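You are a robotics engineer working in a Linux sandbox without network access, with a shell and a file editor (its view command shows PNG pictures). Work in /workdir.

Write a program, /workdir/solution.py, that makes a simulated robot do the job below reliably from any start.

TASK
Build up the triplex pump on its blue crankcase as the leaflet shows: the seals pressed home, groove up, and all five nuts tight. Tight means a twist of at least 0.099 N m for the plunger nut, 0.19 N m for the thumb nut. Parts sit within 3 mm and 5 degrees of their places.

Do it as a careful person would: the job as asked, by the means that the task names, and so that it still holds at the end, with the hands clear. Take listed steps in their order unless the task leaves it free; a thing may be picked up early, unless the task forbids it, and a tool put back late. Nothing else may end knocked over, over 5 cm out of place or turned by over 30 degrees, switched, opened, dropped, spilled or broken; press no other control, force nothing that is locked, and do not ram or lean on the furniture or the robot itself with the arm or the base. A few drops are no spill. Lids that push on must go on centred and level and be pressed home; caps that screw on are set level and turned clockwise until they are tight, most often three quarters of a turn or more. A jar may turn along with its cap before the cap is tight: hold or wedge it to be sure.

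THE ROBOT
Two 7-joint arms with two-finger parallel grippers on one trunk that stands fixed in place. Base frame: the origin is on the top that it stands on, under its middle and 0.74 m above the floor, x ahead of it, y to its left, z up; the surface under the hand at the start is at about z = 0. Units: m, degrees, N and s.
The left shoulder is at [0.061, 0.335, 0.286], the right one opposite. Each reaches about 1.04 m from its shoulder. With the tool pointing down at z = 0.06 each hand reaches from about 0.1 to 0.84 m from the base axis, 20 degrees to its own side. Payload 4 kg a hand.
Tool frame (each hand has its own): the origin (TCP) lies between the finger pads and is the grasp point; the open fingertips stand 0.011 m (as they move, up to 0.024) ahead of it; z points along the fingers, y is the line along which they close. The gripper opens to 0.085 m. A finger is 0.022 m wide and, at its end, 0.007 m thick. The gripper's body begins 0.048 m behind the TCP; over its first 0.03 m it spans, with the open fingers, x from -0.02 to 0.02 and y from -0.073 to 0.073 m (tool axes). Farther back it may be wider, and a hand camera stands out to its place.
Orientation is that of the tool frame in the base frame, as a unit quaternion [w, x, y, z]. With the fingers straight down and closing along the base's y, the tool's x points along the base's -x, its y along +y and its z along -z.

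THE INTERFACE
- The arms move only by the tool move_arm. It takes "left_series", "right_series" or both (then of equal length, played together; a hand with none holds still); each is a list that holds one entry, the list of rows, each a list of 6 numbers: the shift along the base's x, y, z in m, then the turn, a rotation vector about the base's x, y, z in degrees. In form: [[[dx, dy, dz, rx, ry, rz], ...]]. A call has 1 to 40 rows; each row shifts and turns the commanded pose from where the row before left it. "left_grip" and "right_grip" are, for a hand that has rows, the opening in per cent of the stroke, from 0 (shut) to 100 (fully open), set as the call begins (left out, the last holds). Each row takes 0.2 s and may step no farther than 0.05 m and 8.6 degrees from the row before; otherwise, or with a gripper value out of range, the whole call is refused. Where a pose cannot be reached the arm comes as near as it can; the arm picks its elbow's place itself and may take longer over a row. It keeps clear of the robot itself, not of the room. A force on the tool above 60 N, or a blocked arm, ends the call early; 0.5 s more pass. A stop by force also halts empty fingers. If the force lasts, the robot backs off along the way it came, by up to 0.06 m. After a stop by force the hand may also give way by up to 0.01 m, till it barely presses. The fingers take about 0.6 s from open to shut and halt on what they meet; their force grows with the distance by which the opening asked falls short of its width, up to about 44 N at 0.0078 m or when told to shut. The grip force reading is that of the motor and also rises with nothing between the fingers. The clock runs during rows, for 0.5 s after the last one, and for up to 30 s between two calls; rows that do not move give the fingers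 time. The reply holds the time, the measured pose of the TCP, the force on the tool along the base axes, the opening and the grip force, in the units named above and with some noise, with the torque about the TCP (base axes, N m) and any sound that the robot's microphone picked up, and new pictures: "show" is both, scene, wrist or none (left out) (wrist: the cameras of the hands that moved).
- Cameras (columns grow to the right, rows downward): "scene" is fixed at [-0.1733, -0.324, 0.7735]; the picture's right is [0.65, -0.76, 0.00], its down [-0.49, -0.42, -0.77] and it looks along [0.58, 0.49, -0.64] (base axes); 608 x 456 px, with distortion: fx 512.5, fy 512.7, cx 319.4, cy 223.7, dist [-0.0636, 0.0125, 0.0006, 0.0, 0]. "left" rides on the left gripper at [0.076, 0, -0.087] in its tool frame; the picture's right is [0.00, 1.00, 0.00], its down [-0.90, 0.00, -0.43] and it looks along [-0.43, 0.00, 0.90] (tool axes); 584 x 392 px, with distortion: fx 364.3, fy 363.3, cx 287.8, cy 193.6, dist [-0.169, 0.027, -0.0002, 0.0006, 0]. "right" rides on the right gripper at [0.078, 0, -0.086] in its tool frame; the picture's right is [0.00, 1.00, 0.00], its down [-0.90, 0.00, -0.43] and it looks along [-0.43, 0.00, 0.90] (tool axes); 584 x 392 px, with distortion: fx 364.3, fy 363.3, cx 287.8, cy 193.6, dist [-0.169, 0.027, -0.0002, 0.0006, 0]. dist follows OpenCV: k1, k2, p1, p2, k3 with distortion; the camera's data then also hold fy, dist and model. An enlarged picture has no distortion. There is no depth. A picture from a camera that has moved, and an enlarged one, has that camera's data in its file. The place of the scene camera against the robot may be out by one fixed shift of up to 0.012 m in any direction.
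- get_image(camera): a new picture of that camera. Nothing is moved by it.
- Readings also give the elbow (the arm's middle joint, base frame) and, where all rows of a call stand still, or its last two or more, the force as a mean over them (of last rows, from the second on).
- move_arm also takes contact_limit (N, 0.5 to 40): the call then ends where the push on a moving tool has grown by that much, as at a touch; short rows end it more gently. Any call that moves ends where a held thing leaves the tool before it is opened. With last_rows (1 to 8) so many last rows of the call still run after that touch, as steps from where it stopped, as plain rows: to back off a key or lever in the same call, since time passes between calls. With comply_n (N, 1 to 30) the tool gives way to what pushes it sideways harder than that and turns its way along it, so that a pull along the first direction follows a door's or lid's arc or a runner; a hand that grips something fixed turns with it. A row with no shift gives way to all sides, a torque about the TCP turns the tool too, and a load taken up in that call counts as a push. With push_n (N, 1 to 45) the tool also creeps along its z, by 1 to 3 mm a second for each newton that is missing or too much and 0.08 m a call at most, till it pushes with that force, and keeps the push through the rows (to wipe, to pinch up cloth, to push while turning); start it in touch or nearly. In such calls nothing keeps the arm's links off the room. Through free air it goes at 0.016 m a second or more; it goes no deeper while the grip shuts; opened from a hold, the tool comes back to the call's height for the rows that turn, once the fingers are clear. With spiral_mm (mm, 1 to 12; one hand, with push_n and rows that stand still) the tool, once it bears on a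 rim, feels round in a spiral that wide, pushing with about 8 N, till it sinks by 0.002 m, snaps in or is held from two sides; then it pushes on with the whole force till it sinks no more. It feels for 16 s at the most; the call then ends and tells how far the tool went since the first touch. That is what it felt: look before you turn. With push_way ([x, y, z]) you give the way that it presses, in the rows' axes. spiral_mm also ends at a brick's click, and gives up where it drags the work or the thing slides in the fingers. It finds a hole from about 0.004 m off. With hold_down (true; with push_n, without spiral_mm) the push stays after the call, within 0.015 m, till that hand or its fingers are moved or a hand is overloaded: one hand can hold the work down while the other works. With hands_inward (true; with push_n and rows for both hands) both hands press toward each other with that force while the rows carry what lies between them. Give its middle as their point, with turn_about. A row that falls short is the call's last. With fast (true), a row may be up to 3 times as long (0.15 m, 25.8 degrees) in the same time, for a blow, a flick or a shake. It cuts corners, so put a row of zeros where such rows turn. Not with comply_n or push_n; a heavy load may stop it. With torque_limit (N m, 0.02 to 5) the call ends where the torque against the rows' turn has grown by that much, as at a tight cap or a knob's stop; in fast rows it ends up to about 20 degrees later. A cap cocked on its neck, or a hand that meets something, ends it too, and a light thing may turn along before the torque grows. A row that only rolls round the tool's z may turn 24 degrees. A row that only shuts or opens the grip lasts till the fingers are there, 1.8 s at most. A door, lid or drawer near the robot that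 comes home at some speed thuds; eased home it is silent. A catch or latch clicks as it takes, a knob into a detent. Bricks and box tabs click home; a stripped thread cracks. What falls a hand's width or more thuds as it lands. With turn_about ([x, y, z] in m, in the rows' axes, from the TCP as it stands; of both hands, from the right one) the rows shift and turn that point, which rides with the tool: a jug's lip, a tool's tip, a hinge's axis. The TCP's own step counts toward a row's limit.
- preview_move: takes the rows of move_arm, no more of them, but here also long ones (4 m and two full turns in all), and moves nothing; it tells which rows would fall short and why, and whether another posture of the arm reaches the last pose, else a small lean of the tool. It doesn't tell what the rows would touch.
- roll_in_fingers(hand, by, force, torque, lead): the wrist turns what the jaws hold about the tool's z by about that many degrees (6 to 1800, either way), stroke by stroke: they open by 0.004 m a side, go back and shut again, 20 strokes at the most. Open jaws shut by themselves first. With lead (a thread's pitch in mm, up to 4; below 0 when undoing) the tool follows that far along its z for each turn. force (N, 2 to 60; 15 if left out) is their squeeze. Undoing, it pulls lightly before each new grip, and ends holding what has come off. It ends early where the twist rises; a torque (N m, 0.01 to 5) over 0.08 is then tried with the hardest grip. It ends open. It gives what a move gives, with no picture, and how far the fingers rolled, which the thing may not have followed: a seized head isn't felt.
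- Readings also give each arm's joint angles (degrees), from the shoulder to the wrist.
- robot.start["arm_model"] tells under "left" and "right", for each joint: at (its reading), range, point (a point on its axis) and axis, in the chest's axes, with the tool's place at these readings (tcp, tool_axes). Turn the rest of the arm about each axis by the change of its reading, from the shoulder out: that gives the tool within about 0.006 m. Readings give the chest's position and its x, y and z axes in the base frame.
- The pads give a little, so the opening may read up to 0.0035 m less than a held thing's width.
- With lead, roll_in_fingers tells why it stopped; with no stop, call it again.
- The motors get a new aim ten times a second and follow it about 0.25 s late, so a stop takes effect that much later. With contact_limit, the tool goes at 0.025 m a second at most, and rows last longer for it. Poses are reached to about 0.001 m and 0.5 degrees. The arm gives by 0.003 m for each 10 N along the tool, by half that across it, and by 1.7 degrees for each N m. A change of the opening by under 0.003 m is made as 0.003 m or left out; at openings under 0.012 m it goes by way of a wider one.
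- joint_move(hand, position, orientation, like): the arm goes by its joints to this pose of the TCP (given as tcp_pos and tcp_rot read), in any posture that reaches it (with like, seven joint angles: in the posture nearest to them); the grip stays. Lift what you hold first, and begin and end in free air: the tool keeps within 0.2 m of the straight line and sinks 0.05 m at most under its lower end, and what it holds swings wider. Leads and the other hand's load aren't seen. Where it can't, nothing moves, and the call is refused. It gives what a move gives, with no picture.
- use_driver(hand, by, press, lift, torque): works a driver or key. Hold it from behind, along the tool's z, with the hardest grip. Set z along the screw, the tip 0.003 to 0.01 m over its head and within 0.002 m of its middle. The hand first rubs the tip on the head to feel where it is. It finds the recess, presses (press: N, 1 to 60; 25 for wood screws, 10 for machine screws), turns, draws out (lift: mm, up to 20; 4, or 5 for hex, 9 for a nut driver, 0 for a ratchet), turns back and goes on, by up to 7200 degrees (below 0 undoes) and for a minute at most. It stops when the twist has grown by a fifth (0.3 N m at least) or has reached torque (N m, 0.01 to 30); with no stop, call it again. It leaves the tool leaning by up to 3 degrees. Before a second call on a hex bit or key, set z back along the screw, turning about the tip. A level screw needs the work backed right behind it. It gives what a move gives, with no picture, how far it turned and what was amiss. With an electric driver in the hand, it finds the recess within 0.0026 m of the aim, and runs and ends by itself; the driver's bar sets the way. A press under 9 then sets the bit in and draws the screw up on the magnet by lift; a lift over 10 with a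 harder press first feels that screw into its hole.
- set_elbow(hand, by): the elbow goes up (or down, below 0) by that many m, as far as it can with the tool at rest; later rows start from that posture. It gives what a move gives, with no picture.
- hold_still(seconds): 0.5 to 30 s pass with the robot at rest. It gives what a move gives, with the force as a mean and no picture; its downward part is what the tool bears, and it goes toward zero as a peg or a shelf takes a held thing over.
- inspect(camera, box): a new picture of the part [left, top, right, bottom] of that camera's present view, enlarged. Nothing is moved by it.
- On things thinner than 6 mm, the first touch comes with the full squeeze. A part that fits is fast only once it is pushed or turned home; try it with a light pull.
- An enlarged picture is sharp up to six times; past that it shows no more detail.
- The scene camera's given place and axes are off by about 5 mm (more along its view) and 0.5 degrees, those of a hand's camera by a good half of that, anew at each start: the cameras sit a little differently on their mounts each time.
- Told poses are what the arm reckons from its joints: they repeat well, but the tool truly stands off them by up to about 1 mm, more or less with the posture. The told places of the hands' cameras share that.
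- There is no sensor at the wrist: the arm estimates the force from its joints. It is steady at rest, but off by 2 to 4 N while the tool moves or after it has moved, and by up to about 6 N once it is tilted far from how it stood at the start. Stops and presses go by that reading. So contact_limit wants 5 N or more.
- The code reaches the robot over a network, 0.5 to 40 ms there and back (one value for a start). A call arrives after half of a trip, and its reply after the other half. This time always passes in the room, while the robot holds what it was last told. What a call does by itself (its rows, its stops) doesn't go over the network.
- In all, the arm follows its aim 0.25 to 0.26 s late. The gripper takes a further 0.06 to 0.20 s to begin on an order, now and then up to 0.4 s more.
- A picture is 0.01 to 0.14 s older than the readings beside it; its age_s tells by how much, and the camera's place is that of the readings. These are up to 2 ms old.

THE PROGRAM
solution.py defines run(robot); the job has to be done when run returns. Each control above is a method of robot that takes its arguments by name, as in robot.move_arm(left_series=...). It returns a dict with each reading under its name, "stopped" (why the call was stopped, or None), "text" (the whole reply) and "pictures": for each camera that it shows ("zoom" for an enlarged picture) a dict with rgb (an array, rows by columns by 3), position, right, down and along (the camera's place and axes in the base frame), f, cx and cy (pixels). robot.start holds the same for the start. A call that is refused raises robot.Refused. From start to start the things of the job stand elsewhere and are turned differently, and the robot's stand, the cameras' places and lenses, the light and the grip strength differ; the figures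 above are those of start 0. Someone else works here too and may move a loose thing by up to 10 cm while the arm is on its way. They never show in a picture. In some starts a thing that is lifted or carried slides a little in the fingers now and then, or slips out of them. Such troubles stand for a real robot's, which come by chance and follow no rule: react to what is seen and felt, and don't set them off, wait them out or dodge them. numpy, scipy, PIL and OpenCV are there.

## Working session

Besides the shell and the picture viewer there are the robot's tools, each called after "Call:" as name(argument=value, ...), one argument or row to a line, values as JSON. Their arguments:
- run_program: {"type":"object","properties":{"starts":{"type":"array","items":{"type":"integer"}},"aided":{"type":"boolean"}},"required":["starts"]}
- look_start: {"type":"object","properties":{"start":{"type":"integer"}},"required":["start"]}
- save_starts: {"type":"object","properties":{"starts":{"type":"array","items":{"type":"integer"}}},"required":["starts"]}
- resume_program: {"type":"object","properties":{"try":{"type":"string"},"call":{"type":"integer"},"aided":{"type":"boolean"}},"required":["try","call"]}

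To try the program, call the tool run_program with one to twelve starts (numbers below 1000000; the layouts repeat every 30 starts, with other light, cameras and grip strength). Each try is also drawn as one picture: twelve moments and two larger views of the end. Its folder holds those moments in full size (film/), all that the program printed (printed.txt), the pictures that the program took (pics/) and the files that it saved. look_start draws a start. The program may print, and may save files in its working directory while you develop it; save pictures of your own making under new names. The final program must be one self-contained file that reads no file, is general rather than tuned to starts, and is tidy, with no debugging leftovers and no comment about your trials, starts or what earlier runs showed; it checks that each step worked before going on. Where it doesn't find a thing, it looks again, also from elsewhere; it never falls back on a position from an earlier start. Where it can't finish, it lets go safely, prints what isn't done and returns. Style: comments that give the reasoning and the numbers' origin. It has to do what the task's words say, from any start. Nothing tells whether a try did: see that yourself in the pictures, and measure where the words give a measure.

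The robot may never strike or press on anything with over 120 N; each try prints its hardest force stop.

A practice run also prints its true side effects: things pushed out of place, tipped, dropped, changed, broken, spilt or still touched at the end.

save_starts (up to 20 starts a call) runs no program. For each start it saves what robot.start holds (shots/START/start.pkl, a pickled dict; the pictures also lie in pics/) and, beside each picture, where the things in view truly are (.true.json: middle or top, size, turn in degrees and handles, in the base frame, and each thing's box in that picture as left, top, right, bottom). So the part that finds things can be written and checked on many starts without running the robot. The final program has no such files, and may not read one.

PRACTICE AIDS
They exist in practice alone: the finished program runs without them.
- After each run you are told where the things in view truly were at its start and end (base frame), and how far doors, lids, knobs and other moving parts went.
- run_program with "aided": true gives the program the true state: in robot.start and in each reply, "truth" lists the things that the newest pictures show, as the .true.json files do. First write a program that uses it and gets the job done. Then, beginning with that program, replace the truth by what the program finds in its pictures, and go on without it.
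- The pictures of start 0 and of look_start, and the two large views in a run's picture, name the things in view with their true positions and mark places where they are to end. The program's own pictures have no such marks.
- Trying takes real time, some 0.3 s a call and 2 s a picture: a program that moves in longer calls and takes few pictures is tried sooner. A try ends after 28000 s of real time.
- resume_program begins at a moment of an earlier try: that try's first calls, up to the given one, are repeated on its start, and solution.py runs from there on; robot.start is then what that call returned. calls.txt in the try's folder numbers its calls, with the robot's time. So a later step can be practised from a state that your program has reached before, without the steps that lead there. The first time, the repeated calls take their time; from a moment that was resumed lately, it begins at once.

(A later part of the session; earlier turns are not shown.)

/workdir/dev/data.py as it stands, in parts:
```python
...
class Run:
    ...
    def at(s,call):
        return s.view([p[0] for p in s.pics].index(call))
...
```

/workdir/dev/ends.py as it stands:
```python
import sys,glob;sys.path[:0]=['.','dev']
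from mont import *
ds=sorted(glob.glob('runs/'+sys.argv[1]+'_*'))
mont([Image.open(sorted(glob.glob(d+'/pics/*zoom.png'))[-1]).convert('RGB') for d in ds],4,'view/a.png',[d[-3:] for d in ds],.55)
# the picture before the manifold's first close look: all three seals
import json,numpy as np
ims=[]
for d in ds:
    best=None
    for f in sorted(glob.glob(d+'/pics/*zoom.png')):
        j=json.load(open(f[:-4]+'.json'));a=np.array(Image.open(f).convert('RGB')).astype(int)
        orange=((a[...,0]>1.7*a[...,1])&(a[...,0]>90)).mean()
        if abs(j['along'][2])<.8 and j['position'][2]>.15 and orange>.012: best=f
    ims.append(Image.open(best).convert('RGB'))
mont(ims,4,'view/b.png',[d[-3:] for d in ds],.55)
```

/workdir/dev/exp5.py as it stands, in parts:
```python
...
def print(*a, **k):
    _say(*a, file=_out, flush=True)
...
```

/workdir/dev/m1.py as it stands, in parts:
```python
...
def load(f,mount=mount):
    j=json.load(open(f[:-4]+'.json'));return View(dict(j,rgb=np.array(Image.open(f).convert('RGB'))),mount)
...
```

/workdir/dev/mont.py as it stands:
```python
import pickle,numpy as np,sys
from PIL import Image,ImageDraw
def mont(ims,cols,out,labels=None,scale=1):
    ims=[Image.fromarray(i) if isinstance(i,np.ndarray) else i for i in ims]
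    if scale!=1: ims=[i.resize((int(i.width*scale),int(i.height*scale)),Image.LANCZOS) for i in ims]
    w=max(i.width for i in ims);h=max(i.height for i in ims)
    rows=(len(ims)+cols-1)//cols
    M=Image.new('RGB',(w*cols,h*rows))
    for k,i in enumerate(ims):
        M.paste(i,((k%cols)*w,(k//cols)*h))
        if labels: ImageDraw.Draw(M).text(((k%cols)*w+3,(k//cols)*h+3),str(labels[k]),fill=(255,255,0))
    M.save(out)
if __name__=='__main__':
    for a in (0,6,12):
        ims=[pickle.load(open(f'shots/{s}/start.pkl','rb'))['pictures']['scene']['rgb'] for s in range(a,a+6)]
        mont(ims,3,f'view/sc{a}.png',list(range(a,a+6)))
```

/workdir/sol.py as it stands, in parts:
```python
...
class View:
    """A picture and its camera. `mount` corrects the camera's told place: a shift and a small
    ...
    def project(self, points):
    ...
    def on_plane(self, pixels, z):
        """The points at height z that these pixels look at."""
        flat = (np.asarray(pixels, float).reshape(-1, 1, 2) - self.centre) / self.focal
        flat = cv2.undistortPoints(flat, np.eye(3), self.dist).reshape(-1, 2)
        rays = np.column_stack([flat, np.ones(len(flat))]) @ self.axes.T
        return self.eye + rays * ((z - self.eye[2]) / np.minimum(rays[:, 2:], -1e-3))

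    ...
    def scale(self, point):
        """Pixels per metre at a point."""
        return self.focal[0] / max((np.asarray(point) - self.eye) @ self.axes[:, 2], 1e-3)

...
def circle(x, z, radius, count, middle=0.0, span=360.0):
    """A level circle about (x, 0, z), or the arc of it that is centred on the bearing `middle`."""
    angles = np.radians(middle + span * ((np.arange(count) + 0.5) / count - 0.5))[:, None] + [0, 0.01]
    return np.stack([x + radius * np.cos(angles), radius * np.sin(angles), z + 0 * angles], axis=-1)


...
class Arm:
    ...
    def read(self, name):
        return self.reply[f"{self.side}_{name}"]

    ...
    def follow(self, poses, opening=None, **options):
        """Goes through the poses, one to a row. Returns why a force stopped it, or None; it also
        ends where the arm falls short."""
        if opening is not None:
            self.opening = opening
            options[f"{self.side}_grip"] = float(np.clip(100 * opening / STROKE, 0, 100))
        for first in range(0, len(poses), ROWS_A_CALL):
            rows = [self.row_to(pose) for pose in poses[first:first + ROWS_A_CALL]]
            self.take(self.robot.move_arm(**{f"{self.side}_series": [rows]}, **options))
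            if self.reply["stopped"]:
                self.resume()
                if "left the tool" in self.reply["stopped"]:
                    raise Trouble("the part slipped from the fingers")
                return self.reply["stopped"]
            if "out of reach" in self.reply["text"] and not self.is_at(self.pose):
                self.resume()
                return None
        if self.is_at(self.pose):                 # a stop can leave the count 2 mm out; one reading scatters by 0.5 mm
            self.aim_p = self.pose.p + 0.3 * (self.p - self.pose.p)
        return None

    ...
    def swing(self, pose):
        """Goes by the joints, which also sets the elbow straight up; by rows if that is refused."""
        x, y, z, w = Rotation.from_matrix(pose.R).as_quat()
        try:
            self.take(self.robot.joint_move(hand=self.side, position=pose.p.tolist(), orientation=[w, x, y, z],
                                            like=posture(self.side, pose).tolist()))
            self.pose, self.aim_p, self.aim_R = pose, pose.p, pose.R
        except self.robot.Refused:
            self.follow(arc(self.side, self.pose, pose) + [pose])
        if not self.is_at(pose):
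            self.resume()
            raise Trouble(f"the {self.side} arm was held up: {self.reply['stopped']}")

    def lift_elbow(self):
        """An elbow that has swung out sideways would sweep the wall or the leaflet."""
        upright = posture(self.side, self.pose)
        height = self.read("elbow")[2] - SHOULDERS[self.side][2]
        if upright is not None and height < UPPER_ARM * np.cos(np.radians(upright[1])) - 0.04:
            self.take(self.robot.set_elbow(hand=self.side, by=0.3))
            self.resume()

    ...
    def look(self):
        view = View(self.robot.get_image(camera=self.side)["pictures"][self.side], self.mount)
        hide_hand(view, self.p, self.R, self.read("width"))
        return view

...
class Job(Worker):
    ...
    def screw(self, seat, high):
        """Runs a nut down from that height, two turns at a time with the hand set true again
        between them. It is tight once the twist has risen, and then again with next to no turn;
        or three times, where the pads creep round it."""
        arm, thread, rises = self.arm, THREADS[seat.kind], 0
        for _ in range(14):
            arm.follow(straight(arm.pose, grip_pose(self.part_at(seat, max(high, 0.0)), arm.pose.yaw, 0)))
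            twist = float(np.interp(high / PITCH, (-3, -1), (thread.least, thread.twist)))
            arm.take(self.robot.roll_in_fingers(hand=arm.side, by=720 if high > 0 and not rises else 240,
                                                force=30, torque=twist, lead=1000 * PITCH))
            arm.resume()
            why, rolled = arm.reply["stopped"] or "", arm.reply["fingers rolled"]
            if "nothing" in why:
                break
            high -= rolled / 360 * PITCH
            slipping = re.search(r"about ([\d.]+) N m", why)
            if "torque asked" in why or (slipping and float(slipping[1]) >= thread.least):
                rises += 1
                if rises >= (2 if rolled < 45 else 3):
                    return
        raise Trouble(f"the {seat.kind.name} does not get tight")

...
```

Call:
run_program(
  starts=[168,169,170,171,172,173,174,175,176,177,178,179],
)

```text
start 168: the program ran to its end; ended at 2090 s after 444 calls; force stops 0; side effects: none; picture: runs/041_start168/film.png
truly, at the start (base frame, m): ceramic plunger middle [0.23, 0.238, 0.02], turned -147.0 degrees; brass ring middle [0.022, 0.086, 0.005], turned 87.0 degrees; ceramic plunger middle [0.442, 0.106, 0.02], turned 22.0 degrees; brass ring middle [0.415, 0.27, 0.005], turned -165.0 degrees; ceramic plunger middle [0.179, 0.225, 0.02], turned 144.0 degrees; brass ring middle [0.125, -0.015, 0.005], turned 117.0 degrees; pump manifold middle [0.291, 0.031, 0.028], turned -161.0 degrees; plunger nut middle [0.219, 0.149, 0.007], turned 50.0 degrees; plunger seal middle [0.305, 0.396, 0.005], turned 38.0 degrees; plunger nut middle [0.175, 0.395, 0.007], turned 124.0 degrees; plunger seal middle [0.104, 0.223, 0.005], turned 178.0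 degrees; plunger nut middle [0.252, 0.404, 0.007], turned -65.0 degrees; plunger seal middle [0.494, -0.029, 0.005], turned -57.0 degrees; thumb nut middle [0.367, 0.393, 0.007], turned -38.0 degrees; thumb nut middle [0.392, 0.197, 0.007], turned 78.0 degrees; leaflet middle [0.579, 0.22, 0.133], turned -90.0 degrees
truly, at the end (base frame, m): brass ring middle [0.311, 0.259, 0.053], turned -93.0 degrees; brass ring middle [0.311, 0.18, 0.053], turned 114.0 degrees; brass ring middle [0.31, 0.219, 0.053], turned 27.0 degrees; pump manifold middle [0.31, 0.22, 0.086], turned 90.0 degrees; thumb nut middle [0.31, 0.142, 0.116], turned 178.0 degrees; thumb nut middle [0.31, 0.298, 0.116], turned -30.0 degrees; leaflet middle [0.579, 0.22, 0.133], turned -90.0 degrees
The pump is built.

start 169: the program ran to its end; ended at 2148 s after 387 calls; force stops 0; side effects: none; picture: runs/041_start169/film.png
truly, at the start (base frame, m): ceramic plunger middle [0.234, 0.543, 0.02], turned 127.0 degrees; brass ring middle [0.118, 0.177, 0.005], turned 106.0 degrees; ceramic plunger middle [0.462, 0.187, 0.02], turned -130.0 degrees; brass ring middle [0.236, 0.096, 0.005], turned 127.0 degrees; ceramic plunger middle [0.381, 0.501, 0.02], turned -178.0 degrees; brass ring middle [0.41, 0.035, 0.005], turned -7.0 degrees; pump manifold middle [0.232, 0.256, 0.028], turned -69.0 degrees; plunger nut middle [0.374, 0.536, 0.007], turned -71.0 degrees; plunger seal middle [0.483, 0.342, 0.005], turned -133.0 degrees; plunger nut middle [0.299, 0.474, 0.007], turned 28.0 degrees; plunger seal middle [0.159, 0.071, 0.005], turned -46.0 degrees; plunger nut middle [0.384, 0.381, 0.007], turned 117.0 degrees; plunger seal middle [0.457, -0.076, 0.005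], turned -64.0 degrees; thumb nut middle [0.236, 0.422, 0.007], turned 153.0 degrees; thumb nut middle [0.38, 0.606, 0.007], turned -171.0 degrees; leaflet middle [0.619, 0.239, 0.133], turned -90.0 degrees
truly, at the end (base frame, m): brass ring middle [0.361, 0.26, 0.053], turned 75.0 degrees; brass ring middle [0.36, 0.22, 0.053], turned 98.0 degrees; brass ring middle [0.361, 0.18, 0.053], turned -57.0 degrees; pump manifold middle [0.36, 0.22, 0.086], turned -90.0 degrees; thumb nut middle [0.36, 0.298, 0.116], turned 11.0 degrees; thumb nut middle [0.36, 0.142, 0.116], turned 43.0 degrees; leaflet middle [0.619, 0.239, 0.133], turned -90.0 degrees
Setback: the fingers did not close on the plunger nut.
The pump is built.

start 170: the program ran to its end; ended at 2059 s after 364 calls; force stops 0; side effects: none; picture: runs/041_start170/film.png
truly, at the start (base frame, m): ceramic plunger middle [0.255, -0.044, 0.02], turned 40.0 degrees; brass ring middle [0.613, -0.619, 0.005], turned -45.0 degrees; ceramic plunger middle [0.315, -0.012, 0.02], turned -133.0 degrees; brass ring middle [0.364, -0.53, 0.005], turned -136.0 degrees; ceramic plunger middle [0.386, -0.314, 0.02], turned -131.0 degrees; brass ring middle [0.759, -0.371, 0.005], turned -117.0 degrees; pump manifold middle [0.643, -0.304, 0.028], turned 108.0 degrees; plunger nut middle [0.236, -0.079, 0.007], turned 70.0 degrees; plunger seal middle [0.752, -0.443, 0.005], turned -78.0 degrees; plunger nut middle [0.222, -0.151, 0.007], turned -108.0 degrees; plunger seal middle [0.597, -0.424, 0.005], turned -43.0 degrees; plunger nut middle [0.42, -0.345, 0.007], turned -69.0 degrees; plunger seal middle [0.377, -0.45, 0.005], turned 72.0 degrees; thumb nut middle [0.371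, -0.145, 0.007], turned -7.0 degrees; thumb nut middle [0.242, -0.254, 0.007], turned -72.0 degrees; leaflet middle [0.681, -0.083, 0.133], turned -44.0 degrees
truly, at the end (base frame, m): brass ring middle [0.517, -0.29, 0.053], turned -60.0 degrees; brass ring middle [0.489, -0.261, 0.053], turned -150.0 degrees; brass ring middle [0.461, -0.233, 0.053], turned 168.0 degrees; pump manifold middle [0.488, -0.261, 0.086], turned 135.0 degrees; plunger seal middle [0.46, -0.233, 0.062], turned -70.0 degrees; plunger seal middle [0.516, -0.29, 0.062], turned -149.0 degrees; plunger nut middle [0.488, -0.262, 0.094], turned -12.0 degrees; thumb nut middle [0.543, -0.317, 0.116], turned 159.0 degrees; thumb nut middle [0.433, -0.206, 0.116], turned -174.0 degrees; leaflet middle [0.681, -0.083, 0.133], turned -44.0 degrees
The pump is built.

start 171: the program ran to its end; ended at 1949 s after 365 calls; force stops 0; side effects: none; picture: runs/041_start171/film.png
truly, at the start (base frame, m): ceramic plunger middle [0.481, 0.149, 0.02], turned 19.0 degrees; ceramic plunger middle [0.192, 0.264, 0.02], turned -55.0 degrees; brass ring middle [0.377, -0.01, 0.005], turned -57.0 degrees; ceramic plunger middle [0.329, 0.3, 0.02], turned 66.0 degrees; brass ring middle [0.192, 0.108, 0.005], turned -76.0 degrees; pump manifold middle [0.529, -0.11, 0.028], turned 164.0 degrees; plunger nut middle [0.267, 0.109, 0.007], turned 26.0 degrees; plunger seal middle [0.477, 0.041, 0.005], turned 105.0 degrees; plunger nut middle [0.381, 0.348, 0.007], turned 174.0 degrees; plunger seal middle [0.33, -0.1, 0.005], turned -21.0 degrees; plunger nut middle [0.392, 0.398, 0.007], turned -103.0 degrees; plunger seal middle [0.273, -0.033, 0.005], turned 114.0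 degrees; thumb nut middle [0.466, 0.395, 0.007], turned 122.0 degrees; thumb nut middle [0.268, 0.532, 0.007], turned 132.0 degrees; push pin middle [0.347, -0.235, 0.016], turned -90.0 degrees; leaflet middle [0.629, 0.17, 0.133], turned -90.0 degrees
truly, at the end (base frame, m): brass ring middle [0.36, 0.17, 0.053], turned -73.0 degrees; brass ring middle [0.36, 0.129, 0.053], turned -98.0 degrees; brass ring middle [0.361, 0.209, 0.053], turned -106.0 degrees; pump manifold middle [0.36, 0.17, 0.086], turned 90.0 degrees; thumb nut middle [0.36, 0.092, 0.116], turned 3.0 degrees; thumb nut middle [0.36, 0.248, 0.116], turned -15.0 degrees; leaflet middle [0.629, 0.17, 0.133], turned -90.0 degrees
Setback: the fingers did not close on the brass ring.
The pump is built.

start 172: the program ran to its end; ended at 1638 s after 367 calls; force stops 0; side effects: none; picture: runs/041_start172/film.png
truly, at the start (base frame, m): ceramic plunger middle [0.228, 0.01, 0.02], turned 35.0 degrees; brass ring middle [0.319, -0.253, 0.005], turned 91.0 degrees; ceramic plunger middle [0.43, -0.046, 0.02], turned -119.0 degrees; brass ring middle [0.454, -0.443, 0.005], turned -158.0 degrees; ceramic plunger middle [0.108, -0.217, 0.02], turned 2.0 degrees; brass ring middle [0.617, -0.217, 0.005], turned -167.0 degrees; pump manifold middle [0.593, -0.407, 0.028], turned 119.0 degrees; plunger nut middle [0.35, -0.296, 0.007], turned 105.0 degrees; plunger seal middle [0.242, -0.267, 0.005], turned -107.0 degrees; plunger nut middle [0.436, -0.104, 0.007], turned 139.0 degrees; plunger seal middle [0.321, -0.37, 0.005], turned 145.0 degrees; plunger nut middle [0.264, -0.21, 0.007], turned -10.0 degrees; plunger seal middle [0.435, -0.358, 0.005], turned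 32.0 degrees; thumb nut middle [0.207, -0.165, 0.007], turned 99.0 degrees; thumb nut middle [0.504, -0.13, 0.007], turned -160.0 degrees; leaflet middle [0.607, -0.001, 0.133], turned -45.0 degrees
truly, at the end (base frame, m): brass ring middle [0.389, -0.163, 0.053], turned 27.0 degrees; ceramic plunger middle [0.417, -0.191, 0.068], turned 147.0 degrees; brass ring middle [0.446, -0.219, 0.053], turned 178.0 degrees; brass ring middle [0.417, -0.191, 0.053], turned 149.0 degrees; pump manifold middle [0.418, -0.191, 0.086], turned 135.0 degrees; plunger nut middle [0.445, -0.219, 0.094], turned 85.0 degrees; plunger nut middle [0.389, -0.163, 0.094], turned 41.0 degrees; plunger seal middle [0.417, -0.191, 0.062], turned 112.0 degrees; plunger seal middle [0.445, -0.219, 0.062], turned -53.0 degrees; thumb nut middle [0.362, -0.136, 0.116], turned -26.0 degrees; thumb nut middle [0.472, -0.246, 0.116], turned 100.0 degrees; leaflet middle [0.607, -0.001, 0.133], turned -45.0 degrees
The pump is built.

start 173: the program ran to its end; ended at 1756 s after 367 calls; force stops 0; side effects: none; picture: runs/041_start173/film.png
truly, at the start (base frame, m): ceramic plunger middle [0.472, 0.234, 0.02], turned -31.0 degrees; brass ring middle [0.206, 0.343, 0.005], turned -112.0 degrees; ceramic plunger middle [0.244, 0.24, 0.02], turned -161.0 degrees; brass ring middle [0.24, -0.077, 0.005], turned -78.0 degrees; ceramic plunger middle [0.256, 0.308, 0.02], turned 54.0 degrees; brass ring middle [0.469, 0.17, 0.005], turned -74.0 degrees; pump manifold middle [0.423, -0.06, 0.028], turned -99.0 degrees; plunger nut middle [0.347, 0.451, 0.007], turned -15.0 degrees; plunger seal middle [0.546, -0.076, 0.005], turned -135.0 degrees; plunger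 nut middle [0.321, 0.394, 0.007], turned -69.0 degrees; plunger seal middle [0.166, 0.183, 0.005], turned -161.0 degrees; plunger nut middle [0.496, 0.489, 0.007], turned -76.0 degrees; plunger seal middle [0.261, 0.083, 0.005], turned 83.0 degrees; thumb nut middle [0.35, 0.335, 0.007], turned 107.0 degrees; thumb nut middle [0.449, 0.372, 0.007], turned 4.0 degrees; leaflet middle [0.62, 0.202, 0.133], turned -93.0 degrees
truly, at the end (base frame, m): brass ring middle [0.36, 0.209, 0.053], turned 137.0 degrees; brass ring middle [0.361, 0.129, 0.053], turned -99.0 degrees; brass ring middle [0.36, 0.17, 0.053], turned -135.0 degrees; pump manifold middle [0.36, 0.17, 0.086], turned -90.0 degrees; thumb nut middle [0.36, 0.248, 0.116], turned -92.0 degrees; thumb nut middle [0.36, 0.092, 0.116], turned -116.0 degrees; leaflet middle [0.62, 0.202, 0.133], turned -93.0 degrees
The pump is built.

start 174: the program ran to its end; ended at 1588 s after 334 calls; force stops 0; side effects: none; picture: runs/041_start174/film.png
truly, at the start (base frame, m): ceramic plunger middle [0.248, -0.083, 0.02], turned -153.0 degrees; brass ring middle [0.377, -0.396, 0.005], turned 151.0 degrees; ceramic plunger middle [0.365, -0.317, 0.02], turned 111.0 degrees; brass ring middle [0.296, -0.328, 0.005], turned 4.0 degrees; ceramic plunger middle [0.45, -0.124, 0.02], turned 118.0 degrees; brass ring middle [0.61, -0.393, 0.005], turned 30.0 degrees; pump manifold middle [0.578, -0.22, 0.028], turned -60.0 degrees; plunger nut middle [0.34, 0.081, 0.007], turned 47.0 degrees; plunger seal middle [0.242, -0.167, 0.005], turned -93.0 degrees; plunger nut middle [0.346, -0.264, 0.007], turned -41.0 degrees; plunger seal middle [0.563, -0.431, 0.005], turned -142.0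 degrees; plunger nut middle [0.234, 0.05, 0.007], turned 178.0 degrees; plunger seal middle [0.495, -0.404, 0.005], turned 130.0 degrees; thumb nut middle [0.39, 0.008, 0.007], turned 115.0 degrees; thumb nut middle [0.296, -0.005, 0.007], turned -6.0 degrees; leaflet middle [0.602, 0.004, 0.133], turned -45.0 degrees
truly, at the end (base frame, m): brass ring middle [0.389, -0.163, 0.053], turned -40.0 degrees; ceramic plunger middle [0.389, -0.162, 0.068], turned 43.0 degrees; brass ring middle [0.418, -0.191, 0.053], turned -15.0 degrees; pump manifold middle [0.417, -0.191, 0.086], turned -45.0 degrees; plunger seal middle [0.417, -0.191, 0.062], turned -178.0 degrees; plunger seal middle [0.446, -0.219, 0.062], turned 94.0 degrees; thumb nut middle [0.362, -0.136, 0.116], turned -43.0 degrees; thumb nut middle [0.472, -0.246, 0.116], turned -122.0 degrees; leaflet middle [0.602, 0.004, 0.133], turned -45.0 degrees
The pump is built.

start 175: the program ran to its end; ended at 1674 s after 368 calls; force stops 0; side effects: none; picture: runs/041_start175/film.png
truly, at the start (base frame, m): ceramic plunger middle [0.357, 0.03, 0.02], turned -70.0 degrees; brass ring middle [0.5, -0.417, 0.005], turned 164.0 degrees; ceramic plunger middle [0.101, -0.167, 0.02], turned 34.0 degrees; brass ring middle [0.486, -0.1, 0.005], turned 0.0 degrees; ceramic plunger middle [0.097, 0.162, 0.02], turned 120.0 degrees; brass ring middle [0.243, -0.382, 0.005], turned 19.0 degrees; pump manifold middle [0.523, -0.282, 0.028], turned -38.0 degrees; plunger seal middle [0.216, -0.204, 0.005], turned -51.0 degrees; plunger nut middle [0.143, 0.138, 0.007], turned 137.0 degrees; plunger seal middle [0.459, -0.347, 0.005], turned -28.0 degrees; plunger nut middle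 [0.22, -0.274, 0.007], turned 17.0 degrees; plunger seal middle [0.316, -0.227, 0.005], turned 58.0 degrees; thumb nut middle [0.102, 0.045, 0.007], turned -8.0 degrees; thumb nut middle [0.171, -0.007, 0.007], turned -18.0 degrees; leaflet middle [0.55, 0.034, 0.133], turned -44.0 degrees; push pin middle [0.624, -0.416, 0.016], turned -45.0 degrees
truly, at the end (base frame, m): ceramic plunger middle [0.375, -0.149, 0.068], turned 154.0 degrees; brass ring middle [0.347, -0.12, 0.053], turned 64.0 degrees; brass ring middle [0.318, -0.092, 0.053], turned -5.0 degrees; pump manifold middle [0.347, -0.12, 0.086], turned -45.0 degrees; plunger seal middle [0.375, -0.148, 0.062], turned -103.0 degrees; plunger seal middle [0.347, -0.12, 0.062], turned 144.0 degrees; thumb nut middle [0.291, -0.065, 0.116], turned -122.0 degrees; thumb nut middle [0.402, -0.175, 0.116], turned -171.0 degrees; leaflet middle [0.55, 0.034, 0.133], turned -44.0 degrees
The pump is built.

start 176: the program ran to its end; ended at 1677 s after 391 calls; force stops 0; side effects: none; picture: runs/041_start176/film.png
truly, at the start (base frame, m): ceramic plunger middle [0.146, 0.363, 0.02], turned -45.0 degrees; brass ring middle [0.118, 0.182, 0.005], turned -123.0 degrees; ceramic plunger middle [0.333, 0.04, 0.02], turned -118.0 degrees; brass ring middle [0.206, 0.135, 0.005], turned 119.0 degrees; ceramic plunger middle [0.491, 0.203, 0.02], turned 50.0 degrees; brass ring middle [0.375, -0.059, 0.005], turned -173.0 degrees; pump manifold middle [0.159, -0.099, 0.028], turned 34.0 degrees; plunger nut middle [0.464, 0.292, 0.007], turned 173.0 degrees; plunger seal middle [0.521, 0.06, 0.005], turned 76.0 degrees; plunger nut middle [0.212, 0.246, 0.007], turned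 105.0 degrees; plunger seal middle [0.491, -0.112, 0.005], turned -117.0 degrees; plunger nut middle [0.228, 0.295, 0.007], turned -104.0 degrees; plunger seal middle [0.226, 0.035, 0.005], turned -72.0 degrees; thumb nut middle [0.41, 0.594, 0.007], turned -57.0 degrees; thumb nut middle [0.179, 0.287, 0.007], turned -11.0 degrees; push pin middle [0.347, -0.185, 0.016], turned -90.0 degrees
truly, at the end (base frame, m): brass ring middle [0.361, 0.219, 0.053], turned 146.0 degrees; brass ring middle [0.361, 0.26, 0.053], turned 20.0 degrees; brass ring middle [0.36, 0.18, 0.053], turned 146.0 degrees; pump manifold middle [0.36, 0.22, 0.086], turned 90.0 degrees; thumb nut middle [0.36, 0.142, 0.116], turned 149.0 degrees; thumb nut middle [0.36, 0.298, 0.116], turned -171.0 degrees; leaflet middle [0.622, 0.319, 0.133], turned -88.0 degrees
Setback: the fingers did not close on the brass ring.
The pump is built.

start 177: the program ran to its end; ended at 2039 s after 412 calls; force stops 0; side effects: none; picture: runs/041_start177/film.png
truly, at the start (base frame, m): ceramic plunger middle [0.554, -0.28, 0.02], turned -100.0 degrees; brass ring middle [0.312, -0.236, 0.005], turned 159.0 degrees; ceramic plunger middle [0.276, -0.265, 0.02], turned 135.0 degrees; brass ring middle [0.503, -0.353, 0.005], turned 170.0 degrees; ceramic plunger middle [0.182, 0.027, 0.02], turned -60.0 degrees; brass ring middle [0.625, -0.44, 0.005], turned -48.0 degrees; pump manifold middle [0.672, -0.329, 0.028], turned -14.0 degrees; plunger nut middle [0.224, -0.19, 0.007], turned 70.0 degrees; plunger seal middle [0.29, -0.36, 0.005], turned 59.0 degrees; plunger nut middle [0.456, -0.387, 0.007], turned 55.0 degrees; plunger seal middle [0.325, -0.397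, 0.005], turned -137.0 degrees; plunger nut middle [0.161, -0.115, 0.007], turned 12.0 degrees; plunger seal middle [0.394, -0.316, 0.005], turned -172.0 degrees; thumb nut middle [0.243, -0.127, 0.007], turned -122.0 degrees; leaflet middle [0.607, -0.001, 0.133], turned -45.0 degrees
truly, at the end (base frame, m): brass ring middle [0.39, -0.163, 0.053], turned 123.0 degrees; brass ring middle [0.446, -0.219, 0.053], turned 165.0 degrees; brass ring middle [0.418, -0.191, 0.053], turned -84.0 degrees; pump manifold middle [0.418, -0.191, 0.086], turned -45.0 degrees; thumb nut middle [0.472, -0.246, 0.116], turned 156.0 degrees; thumb nut middle [0.362, -0.136, 0.116], turned -177.0 degrees; leaflet middle [0.607, -0.001, 0.133], turned -45.0 degrees
The pump is built.

start 178: the program ran to its end; ended at 2255 s after 373 calls; force stops 0; side effects: none; picture: runs/041_start178/film.png
truly, at the start (base frame, m): ceramic plunger middle [0.187, -0.003, 0.02], turned -37.0 degrees; brass ring middle [0.473, -0.516, 0.005], turned 177.0 degrees; ceramic plunger middle [0.181, -0.155, 0.02], turned -180.0 degrees; brass ring middle [0.644, -0.302, 0.005], turned 120.0 degrees; ceramic plunger middle [0.44, -0.022, 0.02], turned -27.0 degrees; brass ring middle [0.536, -0.156, 0.005], turned -113.0 degrees; pump manifold middle [0.708, -0.359, 0.028], turned 48.0 degrees; plunger nut middle [0.477, -0.112, 0.007], turned -114.0 degrees; plunger seal middle [0.516, -0.343, 0.005], turned -176.0 degrees; plunger nut middle [0.409, -0.355, 0.007], turned -144.0 degrees; plunger seal middle [0.333, -0.305, 0.005], turned 125.0 degrees; plunger nut middle [0.151, -0.256, 0.007], turned -6.0 degrees; plunger seal middle [0.572, -0.326, 0.005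], turned 146.0 degrees; thumb nut middle [0.563, -0.214, 0.007], turned 81.0 degrees; thumb nut middle [0.24, -0.05, 0.007], turned -19.0 degrees; leaflet middle [0.607, -0.001, 0.133], turned -45.0 degrees
truly, at the end (base frame, m): brass ring middle [0.446, -0.219, 0.053], turned 151.0 degrees; brass ring middle [0.389, -0.162, 0.053], turned 105.0 degrees; ceramic plunger middle [0.417, -0.191, 0.068], turned -164.0 degrees; brass ring middle [0.417, -0.191, 0.053], turned -179.0 degrees; pump manifold middle [0.417, -0.191, 0.086], turned -45.0 degrees; plunger nut middle [0.417, -0.191, 0.094], turned 142.0 degrees; plunger seal middle [0.417, -0.191, 0.062], turned 180.0 degrees; plunger nut middle [0.446, -0.219, 0.094], turned 154.0 degrees; plunger seal middle [0.446, -0.219, 0.062], turned 100.0 degrees; thumb nut middle [0.362, -0.136, 0.116], turned -16.0 degrees; thumb nut middle [0.472, -0.246, 0.116], turned -145.0 degrees; leaflet middle [0.607, -0.001, 0.133], turned -45.0 degrees
The pump is built.

start 179: the program ran to its end; ended at 1614 s after 344 calls; force stops 0; side effects: none; picture: runs/041_start179/film.png
truly, at the start (base frame, m): ceramic plunger middle [0.18, -0.05, 0.02], turned -139.0 degrees; brass ring middle [0.272, -0.234, 0.005], turned 26.0 degrees; ceramic plunger middle [0.104, -0.049, 0.02], turned -118.0 degrees; brass ring middle [0.525, -0.551, 0.005], turned -60.0 degrees; ceramic plunger middle [0.147, -0.226, 0.02], turned 159.0 degrees; brass ring middle [0.316, -0.397, 0.005], turned -159.0 degrees; pump manifold middle [0.608, -0.377, 0.028], turned -69.0 degrees; plunger nut middle [0.251, -0.062, 0.007], turned -104.0 degrees; plunger seal middle [0.395, -0.494, 0.005], turned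 21.0 degrees; plunger nut middle [0.254, 0.094, 0.007], turned 31.0 degrees; plunger seal middle [0.565, -0.171, 0.005], turned -148.0 degrees; plunger nut middle [0.209, -0.091, 0.007], turned 84.0 degrees; plunger seal middle [0.5, -0.128, 0.005], turned -153.0 degrees; thumb nut middle [0.608, -0.212, 0.007], turned 171.0 degrees; thumb nut middle [0.208, 0.067, 0.007], turned 72.0 degrees; leaflet middle [0.62, -0.021, 0.133], turned -45.0 degrees
truly, at the end (base frame, m): brass ring middle [0.418, -0.191, 0.053], turned 177.0 degrees; pump manifold middle [0.417, -0.191, 0.086], turned -45.0 degrees; plunger seal middle [0.389, -0.163, 0.062], turned 167.0 degrees; plunger seal middle [0.417, -0.191, 0.062], turned 131.0 degrees; thumb nut middle [0.362, -0.136, 0.116], turned 107.0 degrees; thumb nut middle [0.472, -0.246, 0.116], turned -61.0 degrees; leaflet middle [0.62, -0.021, 0.133], turned -45.0 degrees
The pump is built.
```

```bash
cd /workdir; python3 dev/ends.py 041; python3 - <<'E'
import sys;sys.path[:0]=['.','dev']
from mont import *
a,b=Image.open('view/a.png'),Image.open('view/b.png')
mont([a,b],1,'view/c.png',scale=.8)
E
cat runs/041_start171/calls.txt | awk '{print $4}' | tr '\n' ' ' | sed 's/move_arm/m/g;s/get_image/G/g;s/inspect/I/g;s/roll_in_fingers/R/g;s/joint_move/J/g;s/set_elbow/e/g;s/ //g'
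```

```text
mmJmmJGmGmGmGmJmGmGmGmGmGmGmGmGmGImmmmGImmmmGImGImmmmmmmmmGImmmmGImmmmGImGImmmmGImmmmGImGImmmmGImmmRmRmRmRmRmRmRmmGImGImmmmGImmmRmRmRmRmRmRmRmRmmGImGImmmmGImmmRmRmRmRmRmRmRmmGImGImmmmmGmGImmmmGImmmmGImGImmmmGImmmmGImGImmmmmmmmmGImmmmGImmmmJmGImGImmmmGImmmmmmmmmGImGImmmmGImmmmmGImGImmmmGImmmmmGImGImmmmGImmmmGImGImmmmGImmmRmRmRmRmRmRmmGImGImmmmGImmmRmRmRmRmRmRmmGIm
```

View /workdir/view/c.png

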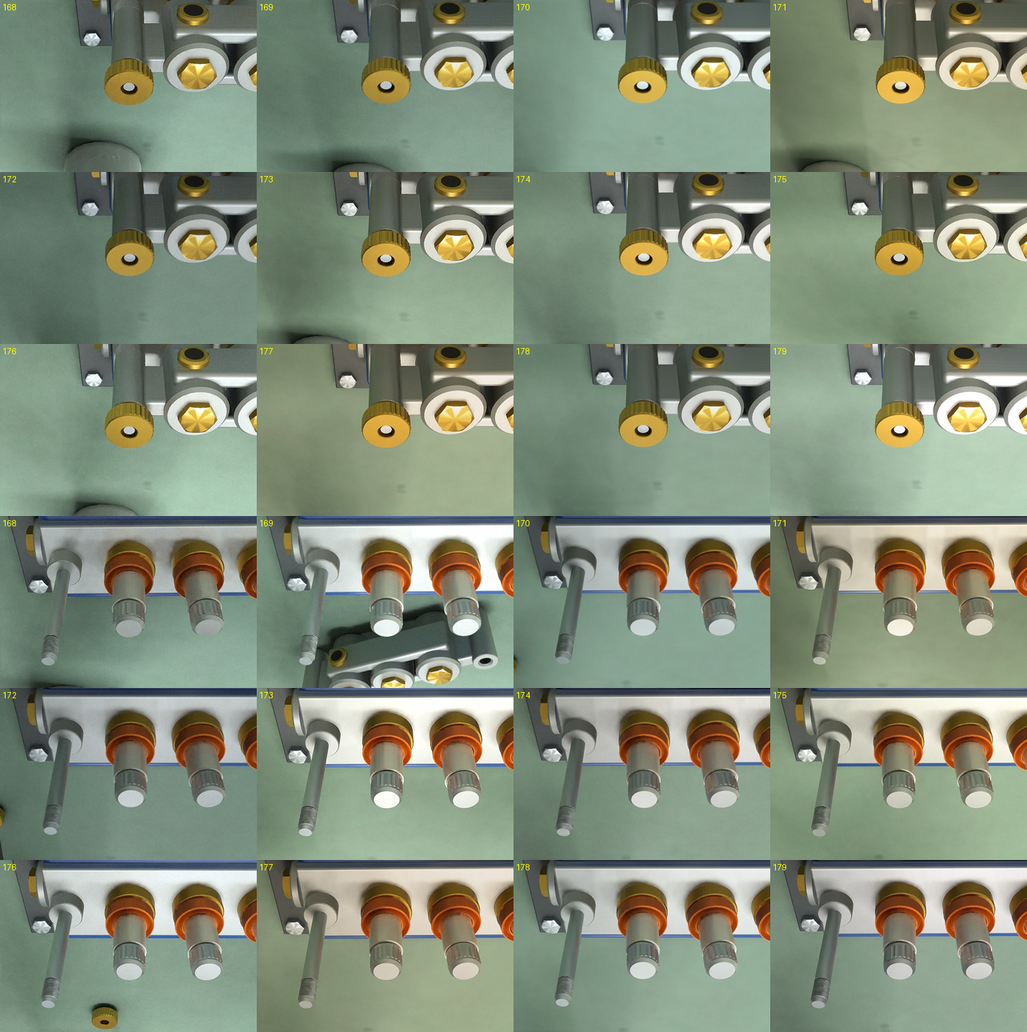

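```bash
cd /workdir; cat > dev/miss.py <<'E'
import sys;sys.path[:0]=['.','dev']
from data import *
ims=[];labs=[]
for d in sorted(glob.glob('runs/04[01]_*')):
    if 'did not close' not in open(d+'/printed.txt').read(): continue
    names=[l.split()[3] for l in open(d+'/calls.txt') if len(l.split())>3]
    s=''.join({'move_arm':'m','get_image':'G','inspect':'I','roll_in_fingers':'R','joint_move':'J','set_elbow':'e'}[n] for n in names)
    for m in re.finditer(r'GI[meJ]{5,8}G[^I]',s):
        a=m.start()+1;b=m.end()-1
        fa,fb=(glob.glob(f'{d}/pics/{k:03d}_*.png') for k in (a,b))
        if not fa or not fb: print('?',d,a,b);continue
        V=[]
        for f in (fa[0],fb[0]):
            j=json.load(open(f[:-4]+'.json'));V.append(View(dict(j,rgb=np.array(Image.open(f).convert('RGB')))))
        if V[0].eye[2]>.22: continue
        z=glob.glob(f'{d}/pics/{a+1:03d}_*.png')[0];j=json.load(open(z[:-4]+'.json'));Z=View(dict(j,rgb=np.array(Image.open(z).convert('RGB'))))
        P=Z.on_plane(Z.size/2,.006)[0]
        for v in V:
            im=v.rgb.copy();cv2.circle(im,tuple(int(t) for t in v.project(P)),int(.025*v.scale(P)),(255,0,255),2);ims.append(im)
        labs+=[f'{d[-3:]} before {a}',f'after {b}']
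mont(ims,4,'view/a.png',labs,.5);print(labs)
E
python3 dev/miss.py
```

```text
? runs/040_start155 106 113
? runs/040_start155 352 360
? runs/040_start157 134 141
? runs/040_start162 80 87
? runs/040_start166 74 83
? runs/040_start166 349 356
? runs/041_start169 109 116
? runs/041_start171 178 185
? runs/041_start176 202 209Traceback (most recent call last):
  File "/workdir/dev/miss.py", line 21, in <module>
    mont(ims,4,'view/a.png',labs,.5);print(labs)
    ~~~~^^^^^^^^^^^^^^^^^^^^^^^^^^^^
  File "/workdir/dev/mont.py", line 6, in mont
    w=max(i.width for i in ims);h=max(i.height for i in ims)
ValueError: max() iterable argument is empty
```

View /workdir/view/a.png

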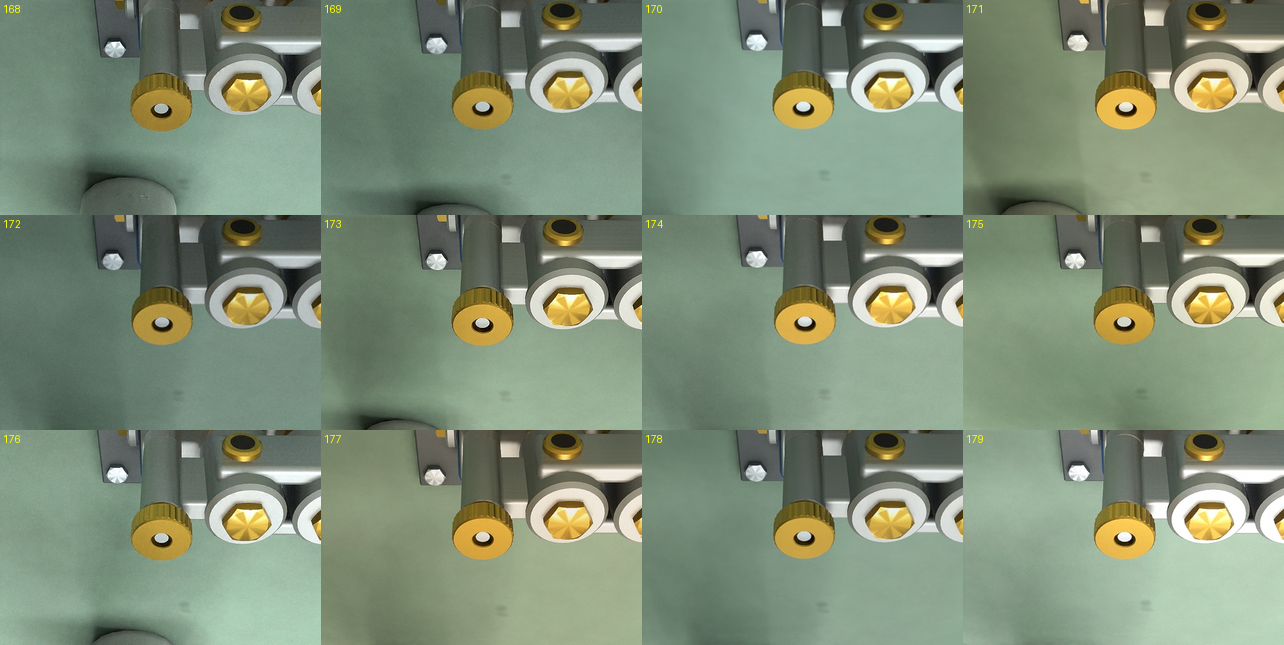

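```bash
cd /workdir; cat > dev/miss.py <<'E'
import sys;sys.path[:0]=['.','dev']
from data import *
ims=[];labs=[]
def ld(f): return View(dict(json.load(open(f[:-4]+'.json')),rgb=np.array(Image.open(f).convert('RGB'))))
for d in sorted(glob.glob('runs/'+sys.argv[1]+'_*')):
    if 'did not close' not in open(d+'/printed.txt').read(): continue
    names=[l.split()[3] for l in open(d+'/calls.txt') if len(l.split())>3]
    s=''.join({'move_arm':'m','get_image':'G','inspect':'I','roll_in_fingers':'R','joint_move':'J','set_elbow':'e'}[n] for n in names)
    fs=[f for f in sorted(glob.glob(d+'/pics/*.png')) if '/000_' not in f];at=dict(zip([i for i,c in enumerate(s) if c in 'GI'],fs))
    assert len(at)==len(fs)
    for m in re.finditer(r'GI[meJ]{5,8}G[^I]',s):
        a=m.start();b=m.end()-2
        V=[ld(at[a]),ld(at[b])];Z=ld(at[a+1])
        if V[0].eye[2]>.22: continue
        P=Z.on_plane(Z.size/2,.006)[0]
        for v in V:
            im=v.rgb.copy();cv2.circle(im,tuple(int(t) for t in v.project(P)),int(.025*v.scale(P)),(255,0,255),2);ims.append(im)
        labs+=[f'{d[-3:]} before {a}',f'after {b}']
mont(ims,4,'view/a.png',labs,.5);print(labs)
E
python3 dev/miss.py '04[01]'
```

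```text
['155 before 105', 'after 112', '155 before 351', 'after 359', '157 before 133', 'after 140', '162 before 79', 'after 86', '166 before 348', 'after 355', '169 before 108', 'after 115', '171 before 177', 'after 184', '176 before 201', 'after 208']
```

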